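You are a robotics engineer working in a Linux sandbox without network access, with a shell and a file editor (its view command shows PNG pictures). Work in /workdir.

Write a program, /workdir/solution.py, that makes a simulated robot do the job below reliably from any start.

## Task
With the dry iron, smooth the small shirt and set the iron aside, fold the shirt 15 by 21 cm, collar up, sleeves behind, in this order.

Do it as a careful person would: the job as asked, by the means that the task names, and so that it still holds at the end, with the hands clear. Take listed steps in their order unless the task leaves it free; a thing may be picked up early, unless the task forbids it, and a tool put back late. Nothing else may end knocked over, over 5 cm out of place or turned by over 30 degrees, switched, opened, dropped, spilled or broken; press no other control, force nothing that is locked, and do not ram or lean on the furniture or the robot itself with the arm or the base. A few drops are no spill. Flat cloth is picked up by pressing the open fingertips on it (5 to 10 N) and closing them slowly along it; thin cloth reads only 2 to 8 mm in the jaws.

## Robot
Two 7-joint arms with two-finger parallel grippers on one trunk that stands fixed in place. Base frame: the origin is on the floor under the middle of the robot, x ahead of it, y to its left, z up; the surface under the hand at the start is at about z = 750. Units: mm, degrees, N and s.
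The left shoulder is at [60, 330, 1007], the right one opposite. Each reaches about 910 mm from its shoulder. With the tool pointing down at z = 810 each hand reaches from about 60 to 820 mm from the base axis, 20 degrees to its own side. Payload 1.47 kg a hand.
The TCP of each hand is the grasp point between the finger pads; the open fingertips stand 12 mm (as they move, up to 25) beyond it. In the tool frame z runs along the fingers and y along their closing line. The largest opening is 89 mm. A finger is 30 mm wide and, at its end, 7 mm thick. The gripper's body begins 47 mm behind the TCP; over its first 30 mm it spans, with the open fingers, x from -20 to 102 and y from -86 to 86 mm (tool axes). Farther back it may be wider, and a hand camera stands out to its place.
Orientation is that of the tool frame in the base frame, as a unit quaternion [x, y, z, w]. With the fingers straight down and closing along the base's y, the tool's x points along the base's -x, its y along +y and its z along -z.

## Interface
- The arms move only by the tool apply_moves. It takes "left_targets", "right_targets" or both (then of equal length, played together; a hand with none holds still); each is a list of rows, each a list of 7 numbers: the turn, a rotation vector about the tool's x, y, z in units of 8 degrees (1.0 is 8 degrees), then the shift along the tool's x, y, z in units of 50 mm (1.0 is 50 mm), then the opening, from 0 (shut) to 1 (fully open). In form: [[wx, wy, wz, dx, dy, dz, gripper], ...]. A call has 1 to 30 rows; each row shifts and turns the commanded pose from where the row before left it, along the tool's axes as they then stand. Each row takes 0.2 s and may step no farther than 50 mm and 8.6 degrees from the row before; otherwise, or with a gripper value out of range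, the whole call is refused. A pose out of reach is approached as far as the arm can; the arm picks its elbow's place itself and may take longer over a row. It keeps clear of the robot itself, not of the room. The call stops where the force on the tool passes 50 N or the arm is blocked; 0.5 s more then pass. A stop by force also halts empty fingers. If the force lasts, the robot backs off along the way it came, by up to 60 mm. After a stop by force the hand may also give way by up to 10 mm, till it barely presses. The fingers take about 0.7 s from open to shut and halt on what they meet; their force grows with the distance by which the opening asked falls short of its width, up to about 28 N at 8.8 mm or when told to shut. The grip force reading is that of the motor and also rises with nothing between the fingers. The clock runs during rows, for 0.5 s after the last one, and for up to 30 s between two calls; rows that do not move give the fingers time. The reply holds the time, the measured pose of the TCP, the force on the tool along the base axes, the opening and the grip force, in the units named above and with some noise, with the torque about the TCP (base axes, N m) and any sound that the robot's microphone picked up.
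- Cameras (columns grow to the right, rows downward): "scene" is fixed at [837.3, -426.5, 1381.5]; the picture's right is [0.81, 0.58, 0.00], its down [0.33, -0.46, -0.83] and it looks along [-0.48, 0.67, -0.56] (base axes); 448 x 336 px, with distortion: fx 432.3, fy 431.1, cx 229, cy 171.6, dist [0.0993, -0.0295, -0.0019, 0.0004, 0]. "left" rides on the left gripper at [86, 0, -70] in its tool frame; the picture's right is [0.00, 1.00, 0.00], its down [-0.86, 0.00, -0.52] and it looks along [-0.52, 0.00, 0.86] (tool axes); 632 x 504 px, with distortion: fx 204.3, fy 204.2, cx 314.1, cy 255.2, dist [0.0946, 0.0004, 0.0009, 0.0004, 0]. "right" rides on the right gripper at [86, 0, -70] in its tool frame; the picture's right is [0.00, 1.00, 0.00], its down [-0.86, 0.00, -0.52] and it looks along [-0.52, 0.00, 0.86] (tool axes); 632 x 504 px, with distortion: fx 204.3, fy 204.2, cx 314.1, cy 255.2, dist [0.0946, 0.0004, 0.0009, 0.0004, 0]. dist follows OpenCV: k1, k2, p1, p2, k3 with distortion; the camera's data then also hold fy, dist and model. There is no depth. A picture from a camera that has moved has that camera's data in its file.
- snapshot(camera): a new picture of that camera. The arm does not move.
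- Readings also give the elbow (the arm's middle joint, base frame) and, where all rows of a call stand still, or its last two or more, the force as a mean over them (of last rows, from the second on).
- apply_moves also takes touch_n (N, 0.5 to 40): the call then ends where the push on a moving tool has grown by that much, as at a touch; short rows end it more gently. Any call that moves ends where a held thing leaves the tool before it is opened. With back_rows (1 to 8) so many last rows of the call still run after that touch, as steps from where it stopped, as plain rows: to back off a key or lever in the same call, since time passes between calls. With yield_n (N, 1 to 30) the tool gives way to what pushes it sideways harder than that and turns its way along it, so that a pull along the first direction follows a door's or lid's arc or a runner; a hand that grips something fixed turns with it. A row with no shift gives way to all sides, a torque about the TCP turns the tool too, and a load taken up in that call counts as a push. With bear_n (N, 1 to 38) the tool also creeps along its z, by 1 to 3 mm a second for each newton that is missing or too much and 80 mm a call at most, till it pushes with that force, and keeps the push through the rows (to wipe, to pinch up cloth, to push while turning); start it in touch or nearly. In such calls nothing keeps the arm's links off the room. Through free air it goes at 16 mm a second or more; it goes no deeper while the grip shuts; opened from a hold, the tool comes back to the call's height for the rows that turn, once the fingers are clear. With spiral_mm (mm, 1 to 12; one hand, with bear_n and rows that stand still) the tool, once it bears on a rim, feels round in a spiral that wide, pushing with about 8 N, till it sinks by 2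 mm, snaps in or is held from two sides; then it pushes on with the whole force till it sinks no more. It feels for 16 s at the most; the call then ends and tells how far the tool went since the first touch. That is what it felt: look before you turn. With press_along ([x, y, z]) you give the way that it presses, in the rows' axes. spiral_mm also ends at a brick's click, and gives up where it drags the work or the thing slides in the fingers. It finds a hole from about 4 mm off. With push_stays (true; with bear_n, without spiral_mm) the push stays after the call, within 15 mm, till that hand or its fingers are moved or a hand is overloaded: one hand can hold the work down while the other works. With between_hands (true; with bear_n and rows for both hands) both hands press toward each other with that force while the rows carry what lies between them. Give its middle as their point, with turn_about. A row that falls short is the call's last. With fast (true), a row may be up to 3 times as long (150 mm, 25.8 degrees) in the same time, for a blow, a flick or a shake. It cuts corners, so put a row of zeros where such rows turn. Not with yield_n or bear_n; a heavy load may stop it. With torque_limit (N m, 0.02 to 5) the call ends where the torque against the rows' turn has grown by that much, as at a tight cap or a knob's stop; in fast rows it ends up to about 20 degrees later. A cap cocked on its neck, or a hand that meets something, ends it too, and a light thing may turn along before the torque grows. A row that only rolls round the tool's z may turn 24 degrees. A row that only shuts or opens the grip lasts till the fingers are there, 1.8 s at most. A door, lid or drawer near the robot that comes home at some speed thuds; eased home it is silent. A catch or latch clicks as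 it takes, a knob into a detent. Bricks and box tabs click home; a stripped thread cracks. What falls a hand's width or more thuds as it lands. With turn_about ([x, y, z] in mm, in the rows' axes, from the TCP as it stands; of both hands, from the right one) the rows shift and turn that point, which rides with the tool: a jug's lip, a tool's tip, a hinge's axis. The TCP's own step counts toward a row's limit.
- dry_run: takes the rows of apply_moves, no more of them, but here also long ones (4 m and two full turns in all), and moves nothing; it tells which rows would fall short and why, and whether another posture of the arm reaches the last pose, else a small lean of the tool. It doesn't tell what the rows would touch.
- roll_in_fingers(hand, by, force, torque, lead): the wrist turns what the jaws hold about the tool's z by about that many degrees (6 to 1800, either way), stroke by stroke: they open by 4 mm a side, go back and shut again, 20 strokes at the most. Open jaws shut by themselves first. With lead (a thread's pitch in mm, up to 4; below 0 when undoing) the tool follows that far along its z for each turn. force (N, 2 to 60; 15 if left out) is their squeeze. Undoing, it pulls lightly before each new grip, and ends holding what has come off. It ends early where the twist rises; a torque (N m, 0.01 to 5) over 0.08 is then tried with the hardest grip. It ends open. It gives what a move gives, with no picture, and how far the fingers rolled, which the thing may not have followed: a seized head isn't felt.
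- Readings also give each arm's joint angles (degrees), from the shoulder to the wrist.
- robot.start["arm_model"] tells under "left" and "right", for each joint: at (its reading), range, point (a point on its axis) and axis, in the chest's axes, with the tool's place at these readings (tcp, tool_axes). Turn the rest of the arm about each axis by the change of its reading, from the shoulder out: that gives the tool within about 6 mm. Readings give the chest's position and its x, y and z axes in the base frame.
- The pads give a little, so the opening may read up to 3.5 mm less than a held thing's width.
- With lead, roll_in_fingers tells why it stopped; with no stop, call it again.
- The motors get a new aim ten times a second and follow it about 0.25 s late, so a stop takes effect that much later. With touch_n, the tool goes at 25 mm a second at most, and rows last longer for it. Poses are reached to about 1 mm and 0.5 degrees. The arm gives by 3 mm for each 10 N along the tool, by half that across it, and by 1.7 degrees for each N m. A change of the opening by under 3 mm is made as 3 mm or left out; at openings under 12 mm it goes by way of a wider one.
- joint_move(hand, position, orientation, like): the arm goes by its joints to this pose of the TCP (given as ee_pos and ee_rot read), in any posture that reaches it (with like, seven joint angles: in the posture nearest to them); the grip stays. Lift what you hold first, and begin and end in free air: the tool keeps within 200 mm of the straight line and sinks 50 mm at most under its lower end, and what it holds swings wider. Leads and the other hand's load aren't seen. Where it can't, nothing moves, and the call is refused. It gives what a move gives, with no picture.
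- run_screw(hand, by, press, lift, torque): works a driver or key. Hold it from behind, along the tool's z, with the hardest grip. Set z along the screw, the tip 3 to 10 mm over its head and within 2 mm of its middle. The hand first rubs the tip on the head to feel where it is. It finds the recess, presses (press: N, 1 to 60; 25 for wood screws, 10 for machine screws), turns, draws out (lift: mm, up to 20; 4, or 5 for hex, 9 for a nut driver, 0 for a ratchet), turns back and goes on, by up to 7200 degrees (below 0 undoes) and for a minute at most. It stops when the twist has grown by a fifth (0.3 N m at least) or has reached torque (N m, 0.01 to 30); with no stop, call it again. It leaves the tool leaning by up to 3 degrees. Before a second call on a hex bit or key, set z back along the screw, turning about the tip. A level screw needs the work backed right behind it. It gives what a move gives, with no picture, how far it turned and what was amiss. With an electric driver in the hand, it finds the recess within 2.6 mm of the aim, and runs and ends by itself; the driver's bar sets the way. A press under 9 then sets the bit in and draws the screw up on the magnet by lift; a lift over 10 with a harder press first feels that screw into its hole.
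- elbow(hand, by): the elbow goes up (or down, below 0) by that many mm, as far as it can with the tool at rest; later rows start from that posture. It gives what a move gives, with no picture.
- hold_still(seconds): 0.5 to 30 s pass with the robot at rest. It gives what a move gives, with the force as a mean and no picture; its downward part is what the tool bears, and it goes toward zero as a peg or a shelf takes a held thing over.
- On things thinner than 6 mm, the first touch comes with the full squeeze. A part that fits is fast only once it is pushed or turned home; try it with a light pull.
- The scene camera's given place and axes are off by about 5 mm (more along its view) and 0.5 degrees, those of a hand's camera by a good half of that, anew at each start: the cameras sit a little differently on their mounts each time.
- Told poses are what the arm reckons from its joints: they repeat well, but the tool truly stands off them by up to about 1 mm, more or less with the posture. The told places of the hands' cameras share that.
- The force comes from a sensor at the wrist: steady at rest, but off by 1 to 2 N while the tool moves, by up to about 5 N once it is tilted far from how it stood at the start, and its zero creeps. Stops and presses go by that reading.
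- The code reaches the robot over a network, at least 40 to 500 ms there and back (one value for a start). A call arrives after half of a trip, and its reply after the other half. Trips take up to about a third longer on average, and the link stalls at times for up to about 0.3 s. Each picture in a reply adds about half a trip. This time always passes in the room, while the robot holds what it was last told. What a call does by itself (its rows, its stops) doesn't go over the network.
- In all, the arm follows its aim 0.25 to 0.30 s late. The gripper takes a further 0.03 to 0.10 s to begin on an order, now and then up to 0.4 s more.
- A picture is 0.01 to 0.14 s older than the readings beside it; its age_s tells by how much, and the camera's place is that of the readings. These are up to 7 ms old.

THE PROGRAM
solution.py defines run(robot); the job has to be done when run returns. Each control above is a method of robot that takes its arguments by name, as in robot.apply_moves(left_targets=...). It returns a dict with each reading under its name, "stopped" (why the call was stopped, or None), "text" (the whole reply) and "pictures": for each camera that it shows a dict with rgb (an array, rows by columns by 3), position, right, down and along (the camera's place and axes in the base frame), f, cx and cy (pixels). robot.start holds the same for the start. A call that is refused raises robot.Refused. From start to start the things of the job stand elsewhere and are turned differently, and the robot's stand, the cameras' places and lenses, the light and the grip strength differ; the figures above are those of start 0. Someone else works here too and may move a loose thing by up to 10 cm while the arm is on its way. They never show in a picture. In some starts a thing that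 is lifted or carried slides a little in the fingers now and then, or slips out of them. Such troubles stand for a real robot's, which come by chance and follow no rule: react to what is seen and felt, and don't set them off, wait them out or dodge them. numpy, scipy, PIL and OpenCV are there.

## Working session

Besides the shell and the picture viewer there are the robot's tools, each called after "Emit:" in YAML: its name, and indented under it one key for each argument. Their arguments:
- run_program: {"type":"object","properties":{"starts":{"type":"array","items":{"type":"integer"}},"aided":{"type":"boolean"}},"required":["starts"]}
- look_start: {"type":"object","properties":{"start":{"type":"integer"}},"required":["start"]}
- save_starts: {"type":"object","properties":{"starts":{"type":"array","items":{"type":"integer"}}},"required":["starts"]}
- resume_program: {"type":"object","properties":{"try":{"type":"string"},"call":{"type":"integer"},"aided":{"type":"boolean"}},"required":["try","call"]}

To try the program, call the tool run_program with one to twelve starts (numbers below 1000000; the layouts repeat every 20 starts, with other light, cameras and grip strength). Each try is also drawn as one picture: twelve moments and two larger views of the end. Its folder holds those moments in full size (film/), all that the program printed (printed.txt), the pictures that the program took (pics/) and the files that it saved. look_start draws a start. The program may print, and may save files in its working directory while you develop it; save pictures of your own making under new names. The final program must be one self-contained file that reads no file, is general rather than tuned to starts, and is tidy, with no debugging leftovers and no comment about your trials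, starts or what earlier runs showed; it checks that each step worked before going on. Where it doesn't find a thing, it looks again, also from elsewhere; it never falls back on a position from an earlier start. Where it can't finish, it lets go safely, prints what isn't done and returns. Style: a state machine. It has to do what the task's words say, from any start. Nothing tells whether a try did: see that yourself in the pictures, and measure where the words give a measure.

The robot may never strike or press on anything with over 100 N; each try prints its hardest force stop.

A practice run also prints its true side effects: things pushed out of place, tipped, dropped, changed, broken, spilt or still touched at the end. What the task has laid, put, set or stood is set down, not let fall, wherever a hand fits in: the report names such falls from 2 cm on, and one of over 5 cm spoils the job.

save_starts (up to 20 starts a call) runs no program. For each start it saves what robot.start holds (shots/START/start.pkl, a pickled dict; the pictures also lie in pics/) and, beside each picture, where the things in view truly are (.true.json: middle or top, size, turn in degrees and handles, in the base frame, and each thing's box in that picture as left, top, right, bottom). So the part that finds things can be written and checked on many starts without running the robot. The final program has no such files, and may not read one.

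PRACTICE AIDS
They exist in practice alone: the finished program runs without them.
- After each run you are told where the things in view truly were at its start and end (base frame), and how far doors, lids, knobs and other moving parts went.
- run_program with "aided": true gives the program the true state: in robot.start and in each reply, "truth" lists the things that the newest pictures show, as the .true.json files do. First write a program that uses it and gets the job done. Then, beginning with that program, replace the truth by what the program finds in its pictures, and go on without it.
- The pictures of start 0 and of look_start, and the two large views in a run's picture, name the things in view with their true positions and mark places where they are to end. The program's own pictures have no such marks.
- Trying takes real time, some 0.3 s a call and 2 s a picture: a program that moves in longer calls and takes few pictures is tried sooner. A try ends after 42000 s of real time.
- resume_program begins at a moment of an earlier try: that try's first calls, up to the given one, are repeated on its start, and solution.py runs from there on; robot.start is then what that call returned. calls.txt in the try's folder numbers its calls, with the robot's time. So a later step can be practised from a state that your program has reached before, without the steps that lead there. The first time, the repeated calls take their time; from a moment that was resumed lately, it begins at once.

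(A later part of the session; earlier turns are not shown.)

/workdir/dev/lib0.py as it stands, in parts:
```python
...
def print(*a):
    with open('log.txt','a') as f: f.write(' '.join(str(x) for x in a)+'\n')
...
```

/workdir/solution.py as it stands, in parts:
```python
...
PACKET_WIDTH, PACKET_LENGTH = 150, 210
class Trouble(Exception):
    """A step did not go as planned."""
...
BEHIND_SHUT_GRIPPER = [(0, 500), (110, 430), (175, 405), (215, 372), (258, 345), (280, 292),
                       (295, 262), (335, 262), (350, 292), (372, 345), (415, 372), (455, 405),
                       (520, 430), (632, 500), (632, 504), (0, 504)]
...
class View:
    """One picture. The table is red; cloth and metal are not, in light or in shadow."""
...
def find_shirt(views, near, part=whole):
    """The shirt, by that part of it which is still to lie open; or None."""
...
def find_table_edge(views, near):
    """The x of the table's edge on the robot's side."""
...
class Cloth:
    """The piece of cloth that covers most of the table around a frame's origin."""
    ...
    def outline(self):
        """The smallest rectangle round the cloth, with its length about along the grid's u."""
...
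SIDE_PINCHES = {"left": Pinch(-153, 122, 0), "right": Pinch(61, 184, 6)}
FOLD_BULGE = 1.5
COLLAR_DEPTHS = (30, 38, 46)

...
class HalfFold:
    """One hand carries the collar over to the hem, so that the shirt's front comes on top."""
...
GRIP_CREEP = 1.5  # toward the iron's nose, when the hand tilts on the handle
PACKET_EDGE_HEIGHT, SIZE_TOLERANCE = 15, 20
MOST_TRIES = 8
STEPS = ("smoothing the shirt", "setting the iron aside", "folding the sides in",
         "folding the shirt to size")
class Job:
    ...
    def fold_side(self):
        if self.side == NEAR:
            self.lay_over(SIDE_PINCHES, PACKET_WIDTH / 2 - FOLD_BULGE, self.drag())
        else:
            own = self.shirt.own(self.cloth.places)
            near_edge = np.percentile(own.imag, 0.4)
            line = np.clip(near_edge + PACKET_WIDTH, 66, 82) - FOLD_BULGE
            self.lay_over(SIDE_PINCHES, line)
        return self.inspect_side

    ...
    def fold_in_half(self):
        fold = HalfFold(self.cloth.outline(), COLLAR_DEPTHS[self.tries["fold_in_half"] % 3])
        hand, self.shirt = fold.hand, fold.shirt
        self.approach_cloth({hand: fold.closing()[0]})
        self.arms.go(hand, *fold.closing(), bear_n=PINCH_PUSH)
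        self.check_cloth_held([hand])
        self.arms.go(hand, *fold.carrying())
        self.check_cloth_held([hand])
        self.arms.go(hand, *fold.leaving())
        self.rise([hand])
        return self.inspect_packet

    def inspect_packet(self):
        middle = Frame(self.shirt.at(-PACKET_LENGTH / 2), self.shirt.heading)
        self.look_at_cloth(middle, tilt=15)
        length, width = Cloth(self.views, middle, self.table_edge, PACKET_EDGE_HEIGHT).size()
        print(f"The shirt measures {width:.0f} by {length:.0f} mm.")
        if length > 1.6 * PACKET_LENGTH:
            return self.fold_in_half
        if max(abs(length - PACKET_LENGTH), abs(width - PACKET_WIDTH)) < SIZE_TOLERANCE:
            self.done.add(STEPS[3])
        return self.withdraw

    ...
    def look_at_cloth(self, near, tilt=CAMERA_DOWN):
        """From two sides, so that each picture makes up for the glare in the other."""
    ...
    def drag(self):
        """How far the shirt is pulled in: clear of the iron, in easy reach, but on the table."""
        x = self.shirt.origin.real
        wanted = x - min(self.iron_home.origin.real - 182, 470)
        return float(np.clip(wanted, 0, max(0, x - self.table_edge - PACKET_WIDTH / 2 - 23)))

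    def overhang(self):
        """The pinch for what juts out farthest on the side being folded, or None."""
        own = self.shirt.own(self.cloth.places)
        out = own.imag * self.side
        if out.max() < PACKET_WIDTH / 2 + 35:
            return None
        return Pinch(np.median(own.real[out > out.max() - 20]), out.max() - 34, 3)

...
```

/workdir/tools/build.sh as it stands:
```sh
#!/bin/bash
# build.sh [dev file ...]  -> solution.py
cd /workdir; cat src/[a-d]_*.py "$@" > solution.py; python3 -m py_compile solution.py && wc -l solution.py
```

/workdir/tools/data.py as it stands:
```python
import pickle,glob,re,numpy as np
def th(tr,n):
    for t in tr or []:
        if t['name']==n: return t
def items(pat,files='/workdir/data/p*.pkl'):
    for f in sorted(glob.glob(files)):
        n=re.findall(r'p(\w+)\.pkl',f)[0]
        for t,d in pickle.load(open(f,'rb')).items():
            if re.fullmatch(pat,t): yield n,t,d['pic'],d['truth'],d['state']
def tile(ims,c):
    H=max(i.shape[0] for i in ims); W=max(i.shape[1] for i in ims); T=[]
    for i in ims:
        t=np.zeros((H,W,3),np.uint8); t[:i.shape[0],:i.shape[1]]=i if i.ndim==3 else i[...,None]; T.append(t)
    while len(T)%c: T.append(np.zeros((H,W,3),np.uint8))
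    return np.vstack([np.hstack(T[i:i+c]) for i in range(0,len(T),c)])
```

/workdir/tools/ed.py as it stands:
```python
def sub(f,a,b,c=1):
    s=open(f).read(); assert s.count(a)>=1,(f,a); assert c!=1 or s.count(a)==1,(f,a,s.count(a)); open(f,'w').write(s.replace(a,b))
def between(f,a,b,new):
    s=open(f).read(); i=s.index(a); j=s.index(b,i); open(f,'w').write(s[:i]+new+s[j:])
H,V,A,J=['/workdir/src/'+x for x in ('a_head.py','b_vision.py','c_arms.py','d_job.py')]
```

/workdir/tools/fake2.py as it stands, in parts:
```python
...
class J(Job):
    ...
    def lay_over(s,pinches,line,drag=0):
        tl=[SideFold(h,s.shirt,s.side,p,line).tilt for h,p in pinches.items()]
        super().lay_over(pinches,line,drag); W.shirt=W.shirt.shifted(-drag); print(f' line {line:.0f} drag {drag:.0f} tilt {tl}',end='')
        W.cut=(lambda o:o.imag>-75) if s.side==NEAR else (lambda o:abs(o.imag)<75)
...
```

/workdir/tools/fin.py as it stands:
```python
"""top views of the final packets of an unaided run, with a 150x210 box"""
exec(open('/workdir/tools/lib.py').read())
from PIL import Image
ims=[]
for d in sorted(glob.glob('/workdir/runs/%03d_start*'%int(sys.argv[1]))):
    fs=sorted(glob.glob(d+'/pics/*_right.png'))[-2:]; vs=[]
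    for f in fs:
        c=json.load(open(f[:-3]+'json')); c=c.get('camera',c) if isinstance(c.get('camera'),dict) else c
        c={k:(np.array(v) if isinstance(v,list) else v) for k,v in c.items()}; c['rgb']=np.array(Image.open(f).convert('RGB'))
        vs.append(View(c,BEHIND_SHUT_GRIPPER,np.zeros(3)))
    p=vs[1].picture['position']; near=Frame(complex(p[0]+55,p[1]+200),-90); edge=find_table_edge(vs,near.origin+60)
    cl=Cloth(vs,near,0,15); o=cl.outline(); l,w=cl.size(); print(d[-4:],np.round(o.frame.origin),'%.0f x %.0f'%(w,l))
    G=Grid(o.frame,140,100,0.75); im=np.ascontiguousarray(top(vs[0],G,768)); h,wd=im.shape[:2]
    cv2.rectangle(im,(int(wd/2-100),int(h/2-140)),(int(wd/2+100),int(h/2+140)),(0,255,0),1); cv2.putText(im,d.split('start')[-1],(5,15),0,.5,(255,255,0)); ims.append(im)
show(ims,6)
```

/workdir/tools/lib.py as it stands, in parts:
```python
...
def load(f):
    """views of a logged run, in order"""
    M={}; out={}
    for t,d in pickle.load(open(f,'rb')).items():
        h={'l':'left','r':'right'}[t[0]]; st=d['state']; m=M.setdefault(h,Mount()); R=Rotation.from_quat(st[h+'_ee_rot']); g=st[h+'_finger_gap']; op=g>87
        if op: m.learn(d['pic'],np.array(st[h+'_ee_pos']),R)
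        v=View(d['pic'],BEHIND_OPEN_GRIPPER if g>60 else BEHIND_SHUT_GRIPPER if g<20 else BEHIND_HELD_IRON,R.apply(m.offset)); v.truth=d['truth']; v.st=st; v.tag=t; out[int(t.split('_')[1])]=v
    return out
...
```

```bash
cd /workdir && cat runs/019_start1000/calls.txt | cut -c1-150 | sed -n 80,145p; cat runs/019_start1000/printed.txt
```

```text
80 206.2 s apply_moves
81 209.7 s apply_moves
82 209.8 s snapshot
83 213.0 s apply_moves
84 213.2 s snapshot
85 216.2 s joint_move
86 219.1 s joint_move
87 221.2 s apply_moves
88 221.3 s snapshot
89 221.8 s snapshot
90 223.6 s apply_moves
91 224.9 s apply_moves
92 232.0 s apply_moves
93 235.2 s apply_moves
94 237.7 s apply_moves
95 239.7 s apply_moves
96 243.0 s apply_moves
97 243.2 s snapshot
98 246.4 s apply_moves
99 246.6 s snapshot
100 250.3 s joint_move
101 253.4 s joint_move
102 254.7 s apply_moves
103 254.9 s snapshot
104 256.6 s apply_moves
105 257.8 s apply_moves
106 264.9 s apply_moves
107 269.3 s apply_moves
108 271.0 s apply_moves
109 272.3 s apply_moves
110 276.9 s apply_moves
111 277.1 s snapshot
112 280.3 s apply_moves
113 280.5 s snapshot
114 282.8 s joint_move
The shirt measures 144 by 207 mm.
```

```bash
cd /workdir && python3 - <<'E'
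exec(open('tools/ed.py').read())
sub(A,"COLLAR_DEPTHS = (30, 38, 46)","COLLAR_DEPTHS = (38, 38, 32, 44)  # from one try to the next")
sub(J,"""        fold = HalfFold(self.cloth.outline(), COLLAR_DEPTHS[self.tries["fold_in_half"] % 3])
""","""        depth = COLLAR_DEPTHS[(self.tries["fold_in_half"] - 1) % len(COLLAR_DEPTHS)]
        fold = HalfFold(self.cloth.outline(), depth)
""")
sub(J,"""        if length > 1.6 * PACKET_LENGTH:
            return self.fold_in_half
""","""        if length > 1.6 * PACKET_LENGTH:
            self.look_at_cloth(self.cloth.outline().frame)
            return self.fold_in_half
""")
sub(J,"self.lay_over(SIDE_PINCHES, PACKET_WIDTH / 2 - FOLD_BULGE, self.drag())","self.lay_over(self.side_pinches(), PACKET_WIDTH / 2 - FOLD_BULGE, self.drag())")
sub(J,"self.lay_over(SIDE_PINCHES, line)","self.lay_over(self.side_pinches(), line)")
sub(J,'''    def overhang(self):''','''    def side_pinches(self):
        """The pinches for the side being folded; farther in where its edge lies curled."""
        own = self.shirt.own(self.cloth.places)
        pinches = {}
        for hand, pinch in SIDE_PINCHES.items():
            edge = np.max(own.imag[abs(own.real - pinch.u) < 15] * self.side, initial=0)
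            if edge > JUTTING:
                pinches[hand] = pinch._replace(v=min(pinch.v, edge - 26))
        if not pinches:
            raise Trouble("no edge lies open to be pinched")
        return pinches

    def overhang(self):''')
sub(J,"if out.max() < PACKET_WIDTH / 2 + 35:","if out.max() < JUTTING:")
sub(J,"PACKET_EDGE_HEIGHT, SIZE_TOLERANCE = 15, 20\n","PACKET_EDGE_HEIGHT, SIZE_TOLERANCE = 15, 20\nJUTTING = PACKET_WIDTH / 2 + 35  # from the shirt's middle line\n")
E
tools/build.sh; awk 'length>100' solution.py; python3 tools/fake2.py 0 5 18
cat > tools/edge.py <<'E'
exec(open('/workdir/tools/lib.py').read())
from PIL import Image
def V(f,h=BEHIND_SHUT_GRIPPER):
    c=json.load(open(f[:-3]+'json')); c=c.get('camera',c) if isinstance(c.get('camera'),dict) else c
    c={k:(np.array(v) if isinstance(v,list) else v) for k,v in c.items()}; c['rgb']=np.array(Image.open(f).convert('RGB'))
    return View(c,h,np.zeros(3))
for d in sorted(glob.glob('/workdir/runs/%03d_start*'%int(sys.argv[1]))):
    fs=sorted(glob.glob(d+'/pics/*_right.png')); n=[int(f.split('/')[-1][:3]) for f in fs]
    vs=[V(f) for f in fs]; z=[v.picture['position'][2] for v in vs]
    pairs=[i for i in range(len(fs)-1) if z[i]>1040 and z[i+1]>1040 and abs(z[i]-z[i+1])<3 and 250<vs[i].picture['position'][1]-vs[i+1].picture['position'][1]<330]
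    out=[]
    for i,side in zip(pairs[-4:-2],(-1,1)):
        w=vs[i:i+2]; p=w[0].picture['position']; near=complex(p[0]+90,p[1]-140)
        s=find_shirt(w,near,whole if side<0 else (lambda o:o.imag>20))
        if not s: out.append('none'); continue
        cl=Cloth(w,s,find_table_edge(w,s.origin)); own=s.own(cl.places)
        out.append([round(np.max(own.imag[abs(own.real-q.u)<15]*side,initial=0)) for q in SIDE_PINCHES.values()])
    print(d[-4:],out)
E
python3 tools/edge.py 19
```

```text
1153 solution.py
0 (498, -21, 189)  goal (52+20j) edge -249 tilt [(0, 16), (20, 2)] rows 302 cover 0.947 >1s 0.887 max 18s
 line 74 drag 142 tilt [0, 0] line 76 drag 0 tilt [0, 0] half left 0 5,0,0.0
The shirt measures 142 by 189 mm.
Not done: folding the shirt to size.
   calls 114 t 273 cpu 4 near {'left': (288, [286.0, 152.0, 784.0]), 'right': (286, [330.0, -171.0, 985.0])} far 716
5 (654, -120, -10)  goal (-8+52j) edge -246 tilt [(0, 10), (30, 7)] rows 278 cover 0.931 >1s 0.833 max 19s
 line 74 drag 140 tilt [0, 0] line 75 drag 0 tilt [0, 0] half left 10 5,-1,-0.1
The shirt measures 142 by 189 mm.
Not done: folding the shirt to size.
   calls 113 t 269 cpu 4 near {'left': (350, [314.0, 419.0, 988.0]), 'right': (284, [376.0, -238.0, 985.0])} far 715
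18 (654, 29, 12)  goal (4+20j) edge -246 tilt [(0, 11), (30, 7)] rows 298 cover 0.945 >1s 0.884 max 18s
 line 74 drag 152 tilt [0, 0] line 75 drag 0 tilt [0, -8] half left 0 5,-1,-0.1
The shirt measures 142 by 189 mm.
Not done: folding the shirt to size.
   calls 114 t 275 cpu 4 near {'left': (349, [384.0, 202.0, 784.0]), 'right': (308, [334.0, -325.0, 996.0])} far 718
1000 [[156, 218], [150, 218]]
1001 [[152, 212], [152, 218]]
1002 [[154, 212], [152, 218]]
1004 [[154, 216], [152, 218]]
1005 [[152, 214], [152, 220]]
1006 [[152, 216], [150, 220]]
1008 [[152, 216], [152, 216]]
1011 [[156, 224], [152, 218]]
1013 [[154, 220], [152, 218]]
1014 [[150, 214], [152, 218]]
1018 [[144, 212], [150, 216]]
1019 [[146, 210], [152, 214]]
```

```bash
cd /workdir && cp solution.py data/solution_v2.py; tail -5 solution.py
```

```text
        self.rise(folds)


def run(robot):
    Job(robot).run()
```

Emit:
run_program:
  starts: [1023,1027,1029,1030,1032,1035,1036,1037,1026,1038,1025,1022]

```text
start 1023: the program ran to its end; ended at 264 s after 114 calls; force stops 0; side effects: none; picture: runs/021_start1023/film.png
truly, at the start (base frame, mm): dry iron middle [718.0, 351.0, 816.0], turned 0.0 degrees; small shirt middle [598.0, -20.0, 752.0], its own corners (two of the hem, then the upper outer ends) [[791.0, 116.0, 751.0], [761.0, -190.0, 751.0], [418.0, -134.0, 753.0], [443.0, 127.0, 754.0]], the middle of its top edge [398.0, 0.0, 756.0], 100% lying open; socket switch middle [668.0, 472.0, 797.0], turned to 11.0 degrees (shut -11.0, open 11.0); heat dial of the iron middle [766.0, 352.0, 876.0], turned to 270.0 degrees (shut 0.0, open 270.0); iron plug middle [735.0, 472.0, 800.0], turned 0.0 degrees; iron rest middle [718.0, 350.0, 755.0], turned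 -88.0 degrees
truly, at the end (base frame, mm): dry iron middle [719.0, 350.0, 816.0], turned 0.0 degrees; small shirt middle [475.0, 80.0, 762.0], its own corners (two of the hem, then the upper outer ends) [[476.0, 157.0, 765.0], [487.0, 161.0, 766.0], [486.0, 107.0, 764.0], [446.0, 141.0, 757.0]], the middle of its top edge [470.0, 176.0, 768.0], 25% lying open; ironing basin middle [464.0, -502.0, 780.0], turned -86.0 degrees; water spray bottle middle [665.0, -715.0, 862.0], turned 180.0 degrees; yellow duster middle [664.0, -600.0, 753.0], its own corners [[596.0, -526.0, 753.0], [592.0, -663.0, 754.0], [729.0, -672.0, 753.0], [733.0, -534.0, 755.0]], 100% lying open; socket switch middle [668.0, 472.0, 797.0], turned to 11.0 degrees (shut -11.0, open 11.0)
truly, parts that move: socket switch turns from -11 (shut) to 11 (open) degrees: 11 at the start, 11 to 11 on the way, 11 at the end; heat dial of the iron turns from 0 (shut) to 270 (open) degrees: 270 at the start, 270 to 270 on the way, 270 at the end
The shirt measures 140 by 209 mm.

start 1027: the program ran to its end; ended at 277 s after 114 calls; force stops 0; side effects: none; picture: runs/021_start1027/film.png
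truly, at the start (base frame, mm): dry iron middle [718.0, 350.0, 816.0], turned 0.0 degrees; small shirt middle [598.0, -20.0, 752.0], its own corners (two of the hem, then the upper outer ends) [[772.0, 139.0, 751.0], [782.0, -168.0, 751.0], [434.0, -157.0, 753.0], [425.0, 106.0, 753.0]], the middle of its top edge [397.0, -27.0, 756.0], 100% lying open; socket switch middle [668.0, 472.0, 797.0], turned to 11.0 degrees (shut -11.0, open 11.0); heat dial of the iron middle [766.0, 352.0, 876.0], turned to 270.0 degrees (shut 0.0, open 270.0); iron rest middle [718.0, 350.0, 755.0], turned -88.0 degrees; iron plug middle [735.0, 472.0, 800.0], turned 0.0 degrees
truly, at the end (base frame, mm): dry iron middle [717.0, 349.0, 816.0], turned 1.0 degrees; small shirt middle [469.0, 80.0, 762.0], its own corners (two of the hem, then the upper outer ends) [[465.0, 160.0, 765.0], [487.0, 163.0, 758.0], [482.0, 138.0, 761.0], [437.0, 133.0, 758.0]], the middle of its top edge [461.0, 178.0, 769.0], 25% lying open; ironing basin middle [469.0, -521.0, 780.0], turned -87.0 degrees; water spray bottle middle [665.0, -715.0, 862.0], turned 180.0 degrees; yellow duster middle [664.0, -600.0, 753.0], its own corners [[595.0, -526.0, 753.0], [592.0, -664.0, 754.0], [729.0, -672.0, 753.0], [732.0, -534.0, 755.0]], 100% lying open; socket switch middle [668.0, 472.0, 797.0], turned to 11.0 degrees (shut -11.0, open 11.0)
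truly, parts that move: socket switch turns from -11 (shut) to 11 (open) degrees: 11 at the start, 11 to 11 on the way, 11 at the end; heat dial of the iron turns from 0 (shut) to 270 (open) degrees: 270 at the start, 270 to 270 on the way, 270 at the end
The shirt measures 141 by 210 mm.

start 1029: the program ran to its end; ended at 320 s after 127 calls; force stops 0; side effects: none; picture: runs/021_start1029/film.png
truly, at the start (base frame, mm): dry iron middle [668.0, 300.0, 816.0], turned 0.0 degrees; small shirt middle [547.0, -71.0, 752.0], its own corners (two of the hem, then the upper outer ends) [[693.0, 114.0, 751.0], [753.0, -187.0, 752.0], [408.0, -232.0, 753.0], [358.0, 26.0, 754.0]], the middle of its top edge [351.0, -109.0, 756.0], 100% lying open; socket switch middle [618.0, 422.0, 797.0], turned to 11.0 degrees (shut -11.0, open 11.0); heat dial of the iron middle [716.0, 302.0, 876.0], turned to 270.0 degrees (shut 0.0, open 270.0); iron plug middle [685.0, 422.0, 800.0], turned 0.0 degrees; iron rest middle [668.0, 300.0, 755.0], turned -88.0 degrees
truly, at the end (base frame, mm): dry iron middle [666.0, 302.0, 816.0], turned -1.0 degrees; small shirt middle [472.0, 51.0, 762.0], its own corners (two of the hem, then the upper outer ends) [[467.0, 129.0, 764.0], [479.0, 130.0, 765.0], [484.0, 90.0, 758.0], [448.0, 120.0, 758.0]], the middle of its top edge [470.0, 151.0, 764.0], 25% lying open; ironing basin middle [420.0, -586.0, 780.0], turned -92.0 degrees; socket switch middle [618.0, 422.0, 797.0], turned to 11.0 degrees (shut -11.0, open 11.0); yellow duster middle [614.0, -650.0, 753.0], its own corners [[545.0, -576.0, 753.0], [542.0, -714.0, 754.0], [679.0, -722.0, 753.0], [682.0, -584.0, 755.0]], 100% lying open;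 water spray bottle middle [615.0, -765.0, 862.0], turned 180.0 degrees; handkerchief middle [676.0, -426.0, 751.0], its own corners [[551.0, -295.0, 751.0], [542.0, -533.0, 752.0], [784.0, -546.0, 752.0], [794.0, -309.0, 751.0]], 100% lying open
truly, parts that move: socket switch turns from -11 (shut) to 11 (open) degrees: 11 at the start, 11 to 11 on the way, 11 at the end; heat dial of the iron turns from 0 (shut) to 270 (open) degrees: 270 at the start, 270 to 270 on the way, 270 at the end
The shirt measures 144 by 204 mm.

start 1030: the program ran to its end; ended at 278 s after 114 calls; force stops 0; side effects: none; picture: runs/021_start1030/film.png
truly, at the start (base frame, mm): dry iron middle [718.0, 350.0, 816.0], turned 0.0 degrees; small shirt middle [598.0, -21.0, 752.0], its own corners (two of the hem, then the upper outer ends) [[748.0, 161.0, 751.0], [801.0, -141.0, 751.0], [455.0, -179.0, 753.0], [410.0, 80.0, 753.0]], the middle of its top edge [400.0, -55.0, 756.0], 100% lying open; socket switch middle [668.0, 472.0, 797.0], turned to 11.0 degrees (shut -11.0, open 11.0); heat dial of the iron middle [766.0, 352.0, 876.0], turned to 270.0 degrees (shut 0.0, open 270.0); iron rest middle [718.0, 350.0, 755.0], turned -88.0 degrees; iron plug middle [735.0, 472.0, 800.0], turned 0.0 degrees
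truly, at the end (base frame, mm): dry iron middle [718.0, 349.0, 816.0], turned 1.0 degrees; small shirt middle [477.0, 83.0, 762.0], its own corners (two of the hem, then the upper outer ends) [[468.0, 168.0, 763.0], [480.0, 163.0, 766.0], [498.0, 133.0, 757.0], [440.0, 133.0, 757.0]], the middle of its top edge [470.0, 176.0, 767.0], 27% lying open; ironing basin middle [468.0, -556.0, 780.0], turned -90.0 degrees; water spray bottle middle [665.0, -715.0, 862.0], turned 180.0 degrees; yellow duster middle [664.0, -600.0, 753.0], its own corners [[595.0, -526.0, 753.0], [592.0, -664.0, 754.0], [729.0, -672.0, 753.0], [732.0, -534.0, 755.0]], 100% lying open; socket switch middle [668.0, 472.0, 797.0], turned to 11.0 degrees (shut -11.0, open 11.0)
truly, parts that move: socket switch turns from -11 (shut) to 11 (open) degrees: 11 at the start, 11 to 11 on the way, 11 at the end; heat dial of the iron turns from 0 (shut) to 270 (open) degrees: 270 at the start, 270 to 270 on the way, 270 at the end
The shirt measures 149 by 210 mm.

start 1032: the program ran to its end; ended at 280 s after 114 calls; force stops 0; side effects: none; picture: runs/021_start1032/film.png
truly, at the start (base frame, mm): dry iron middle [718.0, 350.0, 816.0], turned 0.0 degrees; small shirt middle [598.0, -20.0, 752.0], its own corners (two of the hem, then the upper outer ends) [[785.0, 124.0, 751.0], [769.0, -182.0, 751.0], [423.0, -143.0, 753.0], [436.0, 120.0, 753.0]], the middle of its top edge [397.0, -10.0, 756.0], 100% lying open; socket switch middle [668.0, 472.0, 797.0], turned to 11.0 degrees (shut -11.0, open 11.0); heat dial of the iron middle [766.0, 352.0, 876.0], turned to 270.0 degrees (shut 0.0, open 270.0); iron rest middle [718.0, 350.0, 755.0], turned -88.0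 degrees; iron plug middle [735.0, 472.0, 800.0], turned 0.0 degrees; ironing basin middle [470.0, -486.0, 780.0], turned -92.0 degrees
truly, at the end (base frame, mm): dry iron middle [717.0, 350.0, 816.0], turned 1.0 degrees; small shirt middle [479.0, 75.0, 763.0], its own corners (two of the hem, then the upper outer ends) [[470.0, 157.0, 762.0], [474.0, 156.0, 767.0], [503.0, 125.0, 761.0], [480.0, 111.0, 767.0]], the middle of its top edge [463.0, 177.0, 771.0], 26% lying open; ironing basin middle [470.0, -486.0, 780.0], turned -92.0 degrees; water spray bottle middle [665.0, -715.0, 862.0], turned 180.0 degrees; yellow duster middle [664.0, -600.0, 753.0], its own corners [[595.0, -526.0, 753.0], [592.0, -664.0, 754.0], [729.0, -672.0, 753.0], [732.0, -534.0, 755.0]], 100% lying open; socket switch middle [668.0, 472.0, 797.0], turned to 11.0 degrees (shut -11.0, open 11.0)
truly, parts that move: socket switch turns from -11 (shut) to 11 (open) degrees: 11 at the start, 11 to 11 on the way, 11 at the end; heat dial of the iron turns from 0 (shut) to 270 (open) degrees: 270 at the start, 270 to 270 on the way, 270 at the end
The shirt measures 143 by 211 mm.

start 1035: the program ran to its end; ended at 276 s after 114 calls; force stops 0; side effects: none; picture: runs/021_start1035/film.png
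truly, at the start (base frame, mm): dry iron middle [718.0, 400.0, 816.0], turned 0.0 degrees; small shirt middle [604.0, 30.0, 752.0], its own corners (two of the hem, then the upper outer ends) [[445.0, -145.0, 751.0], [406.0, 160.0, 751.0], [754.0, 182.0, 752.0], [787.0, -78.0, 753.0]], the middle of its top edge [803.0, 56.0, 756.0], 100% lying open; heat dial of the iron middle [766.0, 402.0, 876.0], turned to 270.0 degrees (shut 0.0, open 270.0); socket switch middle [668.0, 522.0, 797.0], turned to 11.0 degrees (shut -11.0, open 11.0); iron plug middle [735.0, 522.0, 800.0], turned 0.0 degrees; iron rest middle [718.0, 400.0, 755.0], turned -88.0 degrees
truly, at the end (base frame, mm): dry iron middle [717.0, 402.0, 816.0], turned -1.0 degrees; small shirt middle [470.0, 131.0, 761.0], its own corners (two of the hem, then the upper outer ends) [[456.0, 219.0, 764.0], [479.0, 216.0, 765.0], [477.0, 188.0, 763.0], [440.0, 178.0, 757.0]], the middle of its top edge [462.0, 228.0, 771.0], 27% lying open; ironing basin middle [458.0, -502.0, 780.0], turned -91.0 degrees; water spray bottle middle [665.0, -665.0, 862.0], turned 180.0 degrees; yellow duster middle [664.0, -550.0, 753.0], its own corners [[595.0, -476.0, 753.0], [592.0, -614.0, 754.0], [729.0, -622.0, 753.0], [733.0, -484.0, 755.0]], 100% lying open; socket switch middle [668.0, 522.0, 797.0], turned to 11.0 degrees (shut -11.0, open 11.0)
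truly, parts that move: heat dial of the iron turns from 0 (shut) to 270 (open) degrees: 270 at the start, 270 to 270 on the way, 270 at the end; socket switch turns from -11 (shut) to 11 (open) degrees: 11 at the start, 11 to 11 on the way, 11 at the end
The shirt measures 147 by 213 mm.

start 1036: the program ran to its end; ended at 306 s after 113 calls; force stops 0; side effects: none; picture: runs/021_start1036/film.png
truly, at the start (base frame, mm): dry iron middle [668.0, 200.0, 816.0], turned 0.0 degrees; small shirt middle [548.0, -170.0, 752.0], its own corners (two of the hem, then the upper outer ends) [[738.0, -30.0, 751.0], [715.0, -336.0, 751.0], [370.0, -289.0, 753.0], [390.0, -26.0, 753.0]], the middle of its top edge [347.0, -155.0, 756.0], 100% lying open
truly, at the end (base frame, mm): dry iron middle [670.0, 202.0, 816.0], turned -1.0 degrees; small shirt middle [465.0, -68.0, 762.0], its own corners (two of the hem, then the upper outer ends) [[455.0, 13.0, 761.0], [473.0, 15.0, 762.0], [488.0, -12.0, 757.0], [442.0, -26.0, 758.0]], the middle of its top edge [454.0, 30.0, 765.0], 27% lying open; ironing basin middle [405.0, -657.0, 780.0], turned -89.0 degrees; socket switch middle [618.0, 322.0, 797.0], turned to 11.0 degrees (shut -11.0, open 11.0); handkerchief middle [676.0, -526.0, 751.0], its own corners [[551.0, -395.0, 751.0], [542.0, -633.0, 752.0], [784.0, -646.0, 752.0], [794.0, -409.0, 751.0]], 100% lying open
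truly, parts that move: socket switch turns from -11 (shut) to 11 (open) degrees: 11 at the start, 11 to 11 on the way, 11 at the end; heat dial of the iron turns from 0 (shut) to 270 (open) degrees: 270 at the start, 270 to 270 on the way, 270 at the end
The shirt measures 150 by 209 mm.

start 1037: the program ran to its end; ended at 280 s after 114 calls; force stops 0; side effects: none; picture: runs/021_start1037/film.png
truly, at the start (base frame, mm): dry iron middle [718.0, 400.0, 816.0], turned 0.0 degrees; small shirt middle [598.0, 30.0, 752.0], its own corners (two of the hem, then the upper outer ends) [[792.0, 164.0, 751.0], [760.0, -141.0, 751.0], [417.0, -83.0, 753.0], [445.0, 179.0, 754.0]], the middle of its top edge [398.0, 51.0, 756.0], 100% lying open; heat dial of the iron middle [766.0, 402.0, 876.0], turned to 270.0 degrees (shut 0.0, open 270.0)
truly, at the end (base frame, mm): dry iron middle [717.0, 399.0, 816.0], turned 1.0 degrees; small shirt middle [476.0, 140.0, 763.0], its own corners (two of the hem, then the upper outer ends) [[470.0, 216.0, 763.0], [482.0, 217.0, 767.0], [492.0, 169.0, 758.0], [447.0, 204.0, 758.0]], the middle of its top edge [469.0, 236.0, 769.0], 24% lying open; ironing basin middle [465.0, -521.0, 780.0], turned -86.0 degrees; water spray bottle middle [665.0, -665.0, 862.0], turned 180.0 degrees; yellow duster middle [664.0, -550.0, 753.0], its own corners [[595.0, -476.0, 753.0], [592.0, -614.0, 754.0], [729.0, -622.0, 753.0], [733.0, -484.0, 755.0]], 100% lying open
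truly, parts that move: heat dial of the iron turns from 0 (shut) to 270 (open) degrees: 270 at the start, 270 to 270 on the way, 270 at the end; socket switch turns from -11 (shut) to 11 (open) degrees: 11 at the start, 11 to 11 on the way, 11 at the end
The shirt measures 142 by 209 mm.

start 1026: the program ran to its end; ended at 273 s after 114 calls; force stops 0; side effects: none; picture: runs/021_start1026/film.png
truly, at the start (base frame, mm): dry iron middle [768.0, 400.0, 816.0], turned 0.0 degrees; small shirt middle [648.0, 30.0, 752.0], its own corners (two of the hem, then the upper outer ends) [[851.0, 150.0, 751.0], [797.0, -152.0, 751.0], [459.0, -70.0, 753.0], [505.0, 189.0, 754.0]], the middle of its top edge [450.0, 66.0, 756.0], 100% lying open; socket switch middle [718.0, 522.0, 797.0], turned to 11.0 degrees (shut -11.0, open 11.0); heat dial of the iron middle [816.0, 402.0, 876.0], turned to 270.0 degrees (shut 0.0, open 270.0); iron plug middle [785.0, 522.0, 800.0], turned 0.0 degrees; iron rest middle [768.0, 400.0, 755.0], turned -88.0 degrees; ironing basin middle [517.0, -458.0, 780.0], turned -87.0 degrees
truly, at the end (base frame, mm): dry iron middle [768.0, 399.0, 816.0], turned 2.0 degrees; small shirt middle [497.0, 139.0, 762.0], its own corners (two of the hem, then the upper outer ends) [[485.0, 221.0, 765.0], [498.0, 213.0, 767.0], [509.0, 196.0, 762.0], [461.0, 195.0, 757.0]], the middle of its top edge [489.0, 238.0, 766.0], 26% lying open; ironing basin middle [517.0, -458.0, 780.0], turned -87.0 degrees
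truly, parts that move: socket switch turns from -11 (shut) to 11 (open) degrees: 11 at the start, 11 to 11 on the way, 11 at the end; heat dial of the iron turns from 0 (shut) to 270 (open) degrees: 270 at the start, 270 to 270 on the way, 270 at the end
The shirt measures 146 by 206 mm.

start 1038: the program ran to its end; ended at 300 s after 114 calls; force stops 0; side effects: none; picture: runs/021_start1038/film.png
truly, at the start (base frame, mm): dry iron middle [768.0, 401.0, 816.0], turned 0.0 degrees; small shirt middle [654.0, 29.0, 752.0], its own corners (two of the hem, then the upper outer ends) [[449.0, -89.0, 751.0], [505.0, 213.0, 751.0], [843.0, 128.0, 753.0], [795.0, -130.0, 753.0]], the middle of its top edge [851.0, -7.0, 756.0], 100% lying open
truly, at the end (base frame, mm): dry iron middle [769.0, 400.0, 816.0], turned 3.0 degrees; small shirt middle [490.0, 121.0, 762.0], its own corners (two of the hem, then the upper outer ends) [[463.0, 200.0, 762.0], [489.0, 199.0, 765.0], [498.0, 183.0, 761.0], [466.0, 175.0, 765.0]], the middle of its top edge [479.0, 220.0, 765.0], 26% lying open; ironing basin middle [506.0, -473.0, 780.0], turned -88.0 degrees
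truly, parts that move: heat dial of the iron turns from 0 (shut) to 270 (open) degrees: 270 at the start, 270 to 270 on the way, 270 at the end; socket switch turns from -11 (shut) to 11 (open) degrees: 11 at the start, 11 to 11 on the way, 11 at the end
The shirt measures 144 by 206 mm.

start 1025: the program ran to its end; ended at 289 s after 125 calls; force stops 0; side effects: none; picture: runs/021_start1025/film.png
truly, at the start (base frame, mm): dry iron middle [768.0, 250.0, 816.0], turned 0.0 degrees; small shirt middle [654.0, -120.0, 752.0], its own corners (two of the hem, then the upper outer ends) [[509.0, -306.0, 751.0], [447.0, -5.0, 751.0], [792.0, 43.0, 754.0], [845.0, -215.0, 754.0]], the middle of its top edge [850.0, -79.0, 756.0], 100% lying open; socket switch middle [718.0, 372.0, 797.0], turned to 11.0 degrees (shut -11.0, open 11.0)
truly, at the end (base frame, mm): dry iron middle [771.0, 251.0, 816.0], turned -1.0 degrees; small shirt middle [493.0, 6.0, 762.0], its own corners (two of the hem, then the upper outer ends) [[476.0, 94.0, 762.0], [502.0, 84.0, 760.0], [508.0, 42.0, 758.0], [474.0, 63.0, 761.0]], the middle of its top edge [485.0, 102.0, 769.0], 26% lying open; ironing basin middle [512.0, -628.0, 780.0], turned -88.0 degrees
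truly, parts that move: socket switch turns from -11 (shut) to 11 (open) degrees: 11 at the start, 11 to 11 on the way, 11 at the end; heat dial of the iron turns from 0 (shut) to 270 (open) degrees: 270 at the start, 270 to 270 on the way, 270 at the end
The shirt measures 141 by 208 mm.

start 1022: the program ran to its end; ended at 312 s after 134 calls; force stops 0; side effects: none; picture: runs/021_start1022/film.png
truly, at the start (base frame, mm): dry iron middle [568.0, 250.0, 816.0], turned 0.0 degrees; small shirt middle [448.0, -120.0, 752.0], its own corners (two of the hem, then the upper outer ends) [[632.0, 27.0, 751.0], [621.0, -280.0, 752.0], [275.0, -245.0, 753.0], [284.0, 17.0, 753.0]], the middle of its top edge [247.0, -113.0, 756.0], 100% lying open; heat dial of the iron middle [616.0, 252.0, 876.0], turned to 270.0 degrees (shut 0.0, open 270.0); socket switch middle [518.0, 372.0, 797.0], turned to 11.0 degrees (shut -11.0, open 11.0); iron plug middle [585.0, 372.0, 800.0], turned 0.0 degrees; iron rest middle [568.0, 250.0, 755.0], turned -88.0 degrees; plastic hanger middle [780.0, 558.0, 1147.0], turned -90.0 degrees
truly, at the end (base frame, mm): dry iron middle [569.0, 251.0, 816.0], turned -1.0 degrees; small shirt middle [360.0, -22.0, 762.0], its own corners (two of the hem, then the upper outer ends) [[351.0, 58.0, 763.0], [400.0, 61.0, 759.0], [377.0, 38.0, 765.0], [321.0, 33.0, 758.0]], the middle of its top edge [349.0, 74.0, 764.0], 25% lying open; ironing basin middle [313.0, -640.0, 780.0], turned -95.0 degrees; socket switch middle [518.0, 372.0, 797.0], turned to 11.0 degrees (shut -11.0, open 11.0); handkerchief middle [576.0, -476.0, 751.0], its own corners [[451.0, -345.0, 751.0], [442.0, -583.0, 752.0], [684.0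, -596.0, 752.0], [694.0, -359.0, 751.0]], 100% lying open; yellow duster middle [514.0, -700.0, 753.0], its own corners [[445.0, -626.0, 753.0], [442.0, -764.0, 754.0], [579.0, -772.0, 753.0], [582.0, -634.0, 755.0]], 100% lying open; iron plug middle [585.0, 372.0, 800.0], turned 0.0 degrees; water spray bottle middle [515.0, -815.0, 862.0], turned 180.0 degrees; heat dial of the iron middle [617.0, 251.0, 876.0], turned to 270.0 degrees (shut 0.0, open 270.0); iron rest middle [568.0, 250.0, 755.0], turned -88.0 degrees
truly, parts that move: heat dial of the iron turns from 0 (shut) to 270 (open) degrees: 270 at the start, 270 to 270 on the way, 270 at the end; socket switch turns from -11 (shut) to 11 (open) degrees: 11 at the start, 11 to 11 on the way, 11 at the end
take_iron: the iron did not come up with the hand
smooth: the iron did not come up with the hand
The shirt measures 142 by 211 mm.
```

```bash
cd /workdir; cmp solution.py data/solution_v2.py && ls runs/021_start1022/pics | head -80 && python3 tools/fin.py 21
```

```text
000_left.json
000_left.png
000_right.json
000_right.png
000_scene.json
000_scene.png
004_right.json
004_right.png
006_right.json
006_right.png
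009_right.json
009_right.png
014_left.json
014_left.png
015_right.json
015_right.png
023_right.json
023_right.png
026_right.json
026_right.png
029_left.json
029_left.png
035_left.json
035_left.png
047_left.json
047_left.png
054_left.json
054_left.png
091_left.json
091_left.png
094_left.json
094_left.png
099_left.json
099_left.png
107_left.json
107_left.png
112_right.json
112_right.png
114_right.json
114_right.png
119_left.json
119_left.png
120_right.json
120_right.png
131_right.json
131_right.png
133_right.json
133_right.png
137_left.json
137_left.png
138_right.json
138_right.png
148_right.json
148_right.png
150_right.json
150_right.png
155_left.json
155_left.png
164_right.json
164_right.png
166_right.json
166_right.png
1022 (358-11j) 146 x 222
1023 (474+93j) 142 x 213
1025 (490+18j) 144 x 212
1026 (493+150j) 144 x 202
1027 (468+91j) 139 x 207
1029 (466+65j) 144 x 205
1030 (477+92j) 150 x 214
1032 (477+95j) 142 x 211
1035 (468+142j) 146 x 212
1036 (469-54j) 153 x 216
1037 (484+155j) 147 x 213
1038 (487+134j) 144 x 207
```

View /workdir/out/a.png

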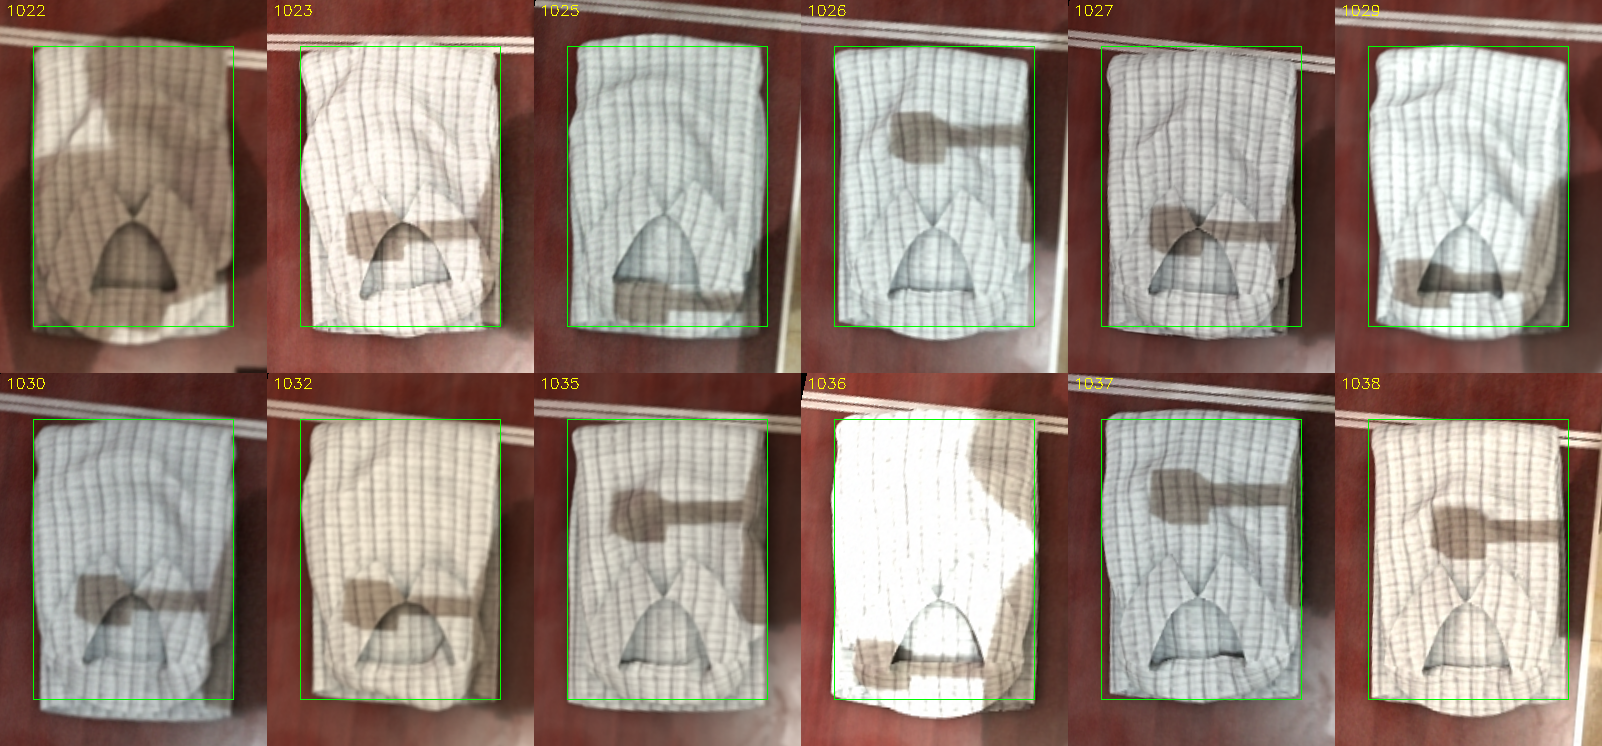

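```bash
cd /workdir && for s in 1022 1025 1029 1023; do echo "== $s"; ls runs/021_start$s/pics | grep png | tr '\n' ' '; echo; awk '{printf "%s:%s%s ", $1, $2, substr($4,1,1)}' runs/021_start$s/calls.txt; echo; done; python3 - <<'E'
import cv2,glob,numpy as np
fs=['035_left','047_left','054_left','091_left','094_left','099_left']
ims=[]
for f in fs:
    im=cv2.imread(f'/workdir/runs/021_start1022/pics/{f}.png'); cv2.putText(im,f,(5,20),0,.7,(0,255,255),2); ims.append(im)
cv2.imwrite('/workdir/out/b.png',np.vstack([np.hstack(ims[:3]),np.hstack(ims[3:])]))
E
```

```text
== 1022
000_left.png 000_right.png 000_scene.png 004_right.png 006_right.png 009_right.png 014_left.png 015_right.png 023_right.png 026_right.png 029_left.png 035_left.png 047_left.png 054_left.png 091_left.png 094_left.png 099_left.png 107_left.png 112_right.png 114_right.png 119_left.png 120_right.png 131_right.png 133_right.png 137_left.png 138_right.png 148_right.png 150_right.png 155_left.png 164_right.png 166_right.png 
1:3.4j 2:8.3j 3:8.4s 4:10.8a 5:10.9s 6:13.5a 7:13.8s 8:16.3j 9:19.2j 10:20.5a 11:20.7s 12:21.2s 13:23.6a 14:25.1a 15:29.9a 16:31.7a 17:35.0a 18:35.3s 19:37.9a 20:38.1s 21:40.9j 22:42.8j 23:43.0s 24:45.6a 25:49.6j 26:50.7a 27:50.9s 28:53.6a 29:55.1a 30:56.6a 31:58.8a 32:59.9a 33:61.1a 34:62.3a 35:63.5a 36:64.5a 37:64.7s 38:67.3a 39:68.9a 40:70.2a 41:75.8a 42:76.0s 43:77.6e 44:79.0a 45:80.8a 46:81.9a 47:83.2a 48:89.6a 49:96.0a 50:102.3a 51:108.7a 52:115.0a 53:121.4a 54:127.8a 55:134.2a 56:140.4a 57:142.0a 58:144.2a 59:150.2a 60:156.0a 61:157.6a 62:159.7a 63:161.3a 64:162.7a 65:164.6a 66:165.8a 67:166.8a 68:167.0s 69:170.2a 70:170.4s 71:173.2a 72:174.7a 73:176.3a 74:178.3a 75:178.5s 76:184.1a 77:185.3a 78:186.8a 79:188.2a 80:189.5a 81:191.0a 82:191.2s 83:193.6a 84:197.2j 85:201.4a 86:201.6s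 87:204.2a 88:204.4s 89:208.2j 90:210.7j 91:212.0a 92:212.2s 93:212.7s 94:214.3a 95:215.7a 96:222.9a 97:226.4a 98:229.6a 99:231.5a 100:232.9a 101:236.3a 102:236.4s 103:239.7a 104:239.9s 105:244.3j 106:246.5j 107:247.9a 108:248.2s 109:248.7s 110:250.5a 111:251.8a 112:259.0a 113:262.1a 114:264.7a 115:266.1a 116:270.3a 117:270.5s 118:274.0a 119:274.2s 120:277.6j 121:281.4j 122:283.1a 123:283.3s 124:285.8a 125:287.2a 126:294.3a 127:298.7a 128:300.5a 129:301.8a 130:306.4a 131:306.6s 132:309.9a 133:310.1s 134:312.1j 
== 1025
000_left.png 000_right.png 000_scene.png 004_right.png 006_right.png 008_right.png 013_left.png 014_right.png 023_right.png 025_right.png 029_left.png 034_left.png 041_left.png 072_left.png 080_left.png 085_right.png 088_right.png 092_left.png 093_right.png 100_right.png 103_right.png 107_left.png 108_right.png 119_right.png 121_right.png 126_left.png 127_right.png 136_right.png 138_right.png 143_left.png 152_right.png 154_right.png 
1:3.0j 2:7.9j 3:8.1s 4:10.3a 5:10.4s 6:12.7a 7:12.8s 8:15.8j 9:19.2j 10:20.6a 11:20.7s 12:21.0s 13:22.7a 14:23.9a 15:29.2a 16:30.9a 17:35.1a 18:35.2s 19:38.3a 20:38.5s 21:41.3j 22:43.0j 23:43.1s 24:45.5a 25:50.2j 26:51.4a 27:51.5s 28:54.1a 29:55.5a 30:56.8a 31:63.1a 32:63.2s 33:65.1e 34:66.3a 35:68.1a 36:70.8a 37:72.1a 38:78.7a 39:85.4a 40:92.0a 41:98.7a 42:105.3a 43:106.8a 44:109.2a 45:115.7a 46:122.1a 47:128.6a 48:134.8a 49:136.7a 50:139.2a 51:140.6a 52:142.4a 53:142.5s 54:148.8a 55:150.1a 56:151.7a 57:153.2a 58:155.3a 59:156.5a 60:156.6s 61:158.8a 62:162.2j 63:166.4a 64:166.5s 65:168.8a 66:168.9s 67:171.8j 68:174.8j 69:176.8a 70:176.9s 71:177.3s 72:178.8a 73:180.1a 74:181.9a 75:183.6a 76:187.6a 77:187.7s 78:190.8a 79:190.9s 80:194.1j 81:197.0j 82:198.2a 83:198.3s 84:198.7s 85:201.3a 86:202.5a 87:209.6a 88:211.8a 89:215.0a 90:217.4a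 91:218.8a 92:222.0a 93:222.1s 94:225.2a 95:225.3s 96:228.6j 97:231.2j 98:232.6a 99:232.8s 100:233.1s 101:234.8a 102:236.2a 103:243.2a 104:246.3a 105:247.9a 106:249.2a 107:253.3a 108:253.4s 109:255.9a 110:256.0s 111:259.7j 112:263.3j 113:265.3a 114:265.4s 115:267.8a 116:269.0a 117:272.1a 118:276.4a 119:278.8a 120:280.2a 121:284.1a 122:284.2s 123:286.5a 124:286.6s 125:288.6j 
== 1029
000_left.png 000_right.png 000_scene.png 004_right.png 006_right.png 009_right.png 014_left.png 015_right.png 023_right.png 025_right.png 029_left.png 034_left.png 041_left.png 076_left.png 084_left.png 089_right.png 091_right.png 096_left.png 097_right.png 104_right.png 106_right.png 111_left.png 112_right.png 123_right.png 125_right.png 130_left.png 131_right.png 140_right.png 143_right.png 147_left.png 156_right.png 159_right.png 
1:3.4j 2:8.4j 3:8.8s 4:11.8a 5:12.2s 6:15.6a 7:15.9s 8:18.2j 9:20.6j 10:22.2a 11:22.5s 12:23.3s 13:25.1a 14:26.8a 15:31.2a 16:33.2a 17:37.2a 18:37.5s 19:40.9a 20:41.3s 21:44.5j 22:46.5j 23:46.9s 24:49.5a 25:53.6j 26:54.9a 27:55.2s 28:58.0a 29:59.6a 30:61.0a 31:66.8a 32:67.2s 33:69.1e 34:70.5a 35:72.3a 36:73.6a 37:75.1a 38:82.0a 39:88.9a 40:95.8a 41:102.6a 42:109.3a 43:116.0a 44:122.8a 45:129.4a 46:131.2a 47:133.5a 48:138.6a 49:143.6a 50:148.7a 51:150.9a 52:153.2a 53:154.9a 54:157.1a 55:157.4s 56:163.2a 57:164.6a 58:166.7a 59:168.1a 60:169.6a 61:170.6a 62:170.9s 63:173.3a 64:176.9j 65:181.4a 66:181.8s 67:185.2a 68:185.5s 69:188.2j 70:190.7j 71:192.1a 72:192.4s 73:193.1s 74:195.0a 75:196.5a 76:198.6a 77:201.2a 78:205.0a 79:205.4s 80:208.9a 81:209.3s 82:212.6j 83:214.8j 84:216.4a 85:216.7s 86:217.4s 87:219.3a 88:220.7a 89:227.9a 90:229.8a 91:233.2a 92:235.0a 93:236.4a 94:239.9a 95:240.3s 96:242.9a 97:243.3s 98:246.9j 99:250.0j 100:252.2a 101:252.7s 102:253.3s 103:255.3a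 104:256.9a 105:264.1a 106:267.5a 107:269.4a 108:271.6a 109:275.8a 110:276.2s 111:278.9a 112:279.2s 113:282.7j 114:286.3j 115:288.6a 116:288.9s 117:291.5a 118:293.0a 119:300.3a 120:304.8a 121:306.7a 122:308.1a 123:313.0a 124:313.3s 125:316.7a 126:317.1s 127:319.6j 
== 1023
000_left.png 000_right.png 000_scene.png 004_right.png 006_right.png 009_right.png 014_left.png 015_right.png 023_right.png 026_right.png 029_left.png 035_left.png 042_left.png 077_left.png 085_left.png 090_right.png 092_right.png 097_left.png 098_right.png 109_right.png 111_right.png 116_left.png 117_right.png 126_right.png 129_right.png 133_left.png 143_right.png 145_right.png 
1:3.4j 2:8.2j 3:8.3s 4:11.2a 5:11.3s 6:13.8a 7:13.9s 8:16.4j 9:18.9j 10:20.2a 11:20.3s 12:20.6s 13:22.9a 14:24.2a 15:28.8a 16:30.5a 17:33.7a 18:33.8s 19:36.1a 20:36.2s 21:38.9j 22:40.8j 23:40.9s 24:43.4a 25:47.4j 26:48.5a 27:48.5s 28:51.1a 29:52.5a 30:53.8a 31:59.2a 32:59.3s 33:60.9e 34:62.1a 35:63.9a 36:64.9a 37:66.1a 38:72.4a 39:78.6a 40:84.9a 41:91.1a 42:97.3a 43:103.4a 44:109.4a 45:115.5a 46:116.9a 47:119.4a 48:125.0a 49:130.7a 50:136.3a 51:137.8a 52:140.2a 53:141.6a 54:143.5a 55:143.6s 56:149.1a 57:150.2a 58:152.0a 59:153.2a 60:154.5a 61:155.9a 62:155.9s 63:158.0a 64:161.4j 65:165.1a 66:165.1s 67:167.5a 68:167.6s 69:171.3j 70:173.2j 71:174.5a 72:174.6s 73:174.9s 74:176.4a 75:177.7a 76:184.7a 77:186.5a 78:189.7a 79:191.4a 80:192.6a 81:196.4a 82:196.5s 83:198.8a 84:198.9s 85:202.2j 86:205.1j 87:207.2a 88:207.2s 89:207.5s 90:209.2a 91:211.3a 92:218.3a 93:221.4a 94:223.8a 95:225.2a 96:229.2a 97:229.3s 98:231.8a 99:231.9s 100:235.1j 101:238.5j 102:240.8a 103:240.9s 104:243.2a 105:245.2a 106:248.2a 107:252.5a 108:254.3a 109:255.5a 110:259.6a 111:259.7s 112:262.0a 113:262.1s 114:264.2j 
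```

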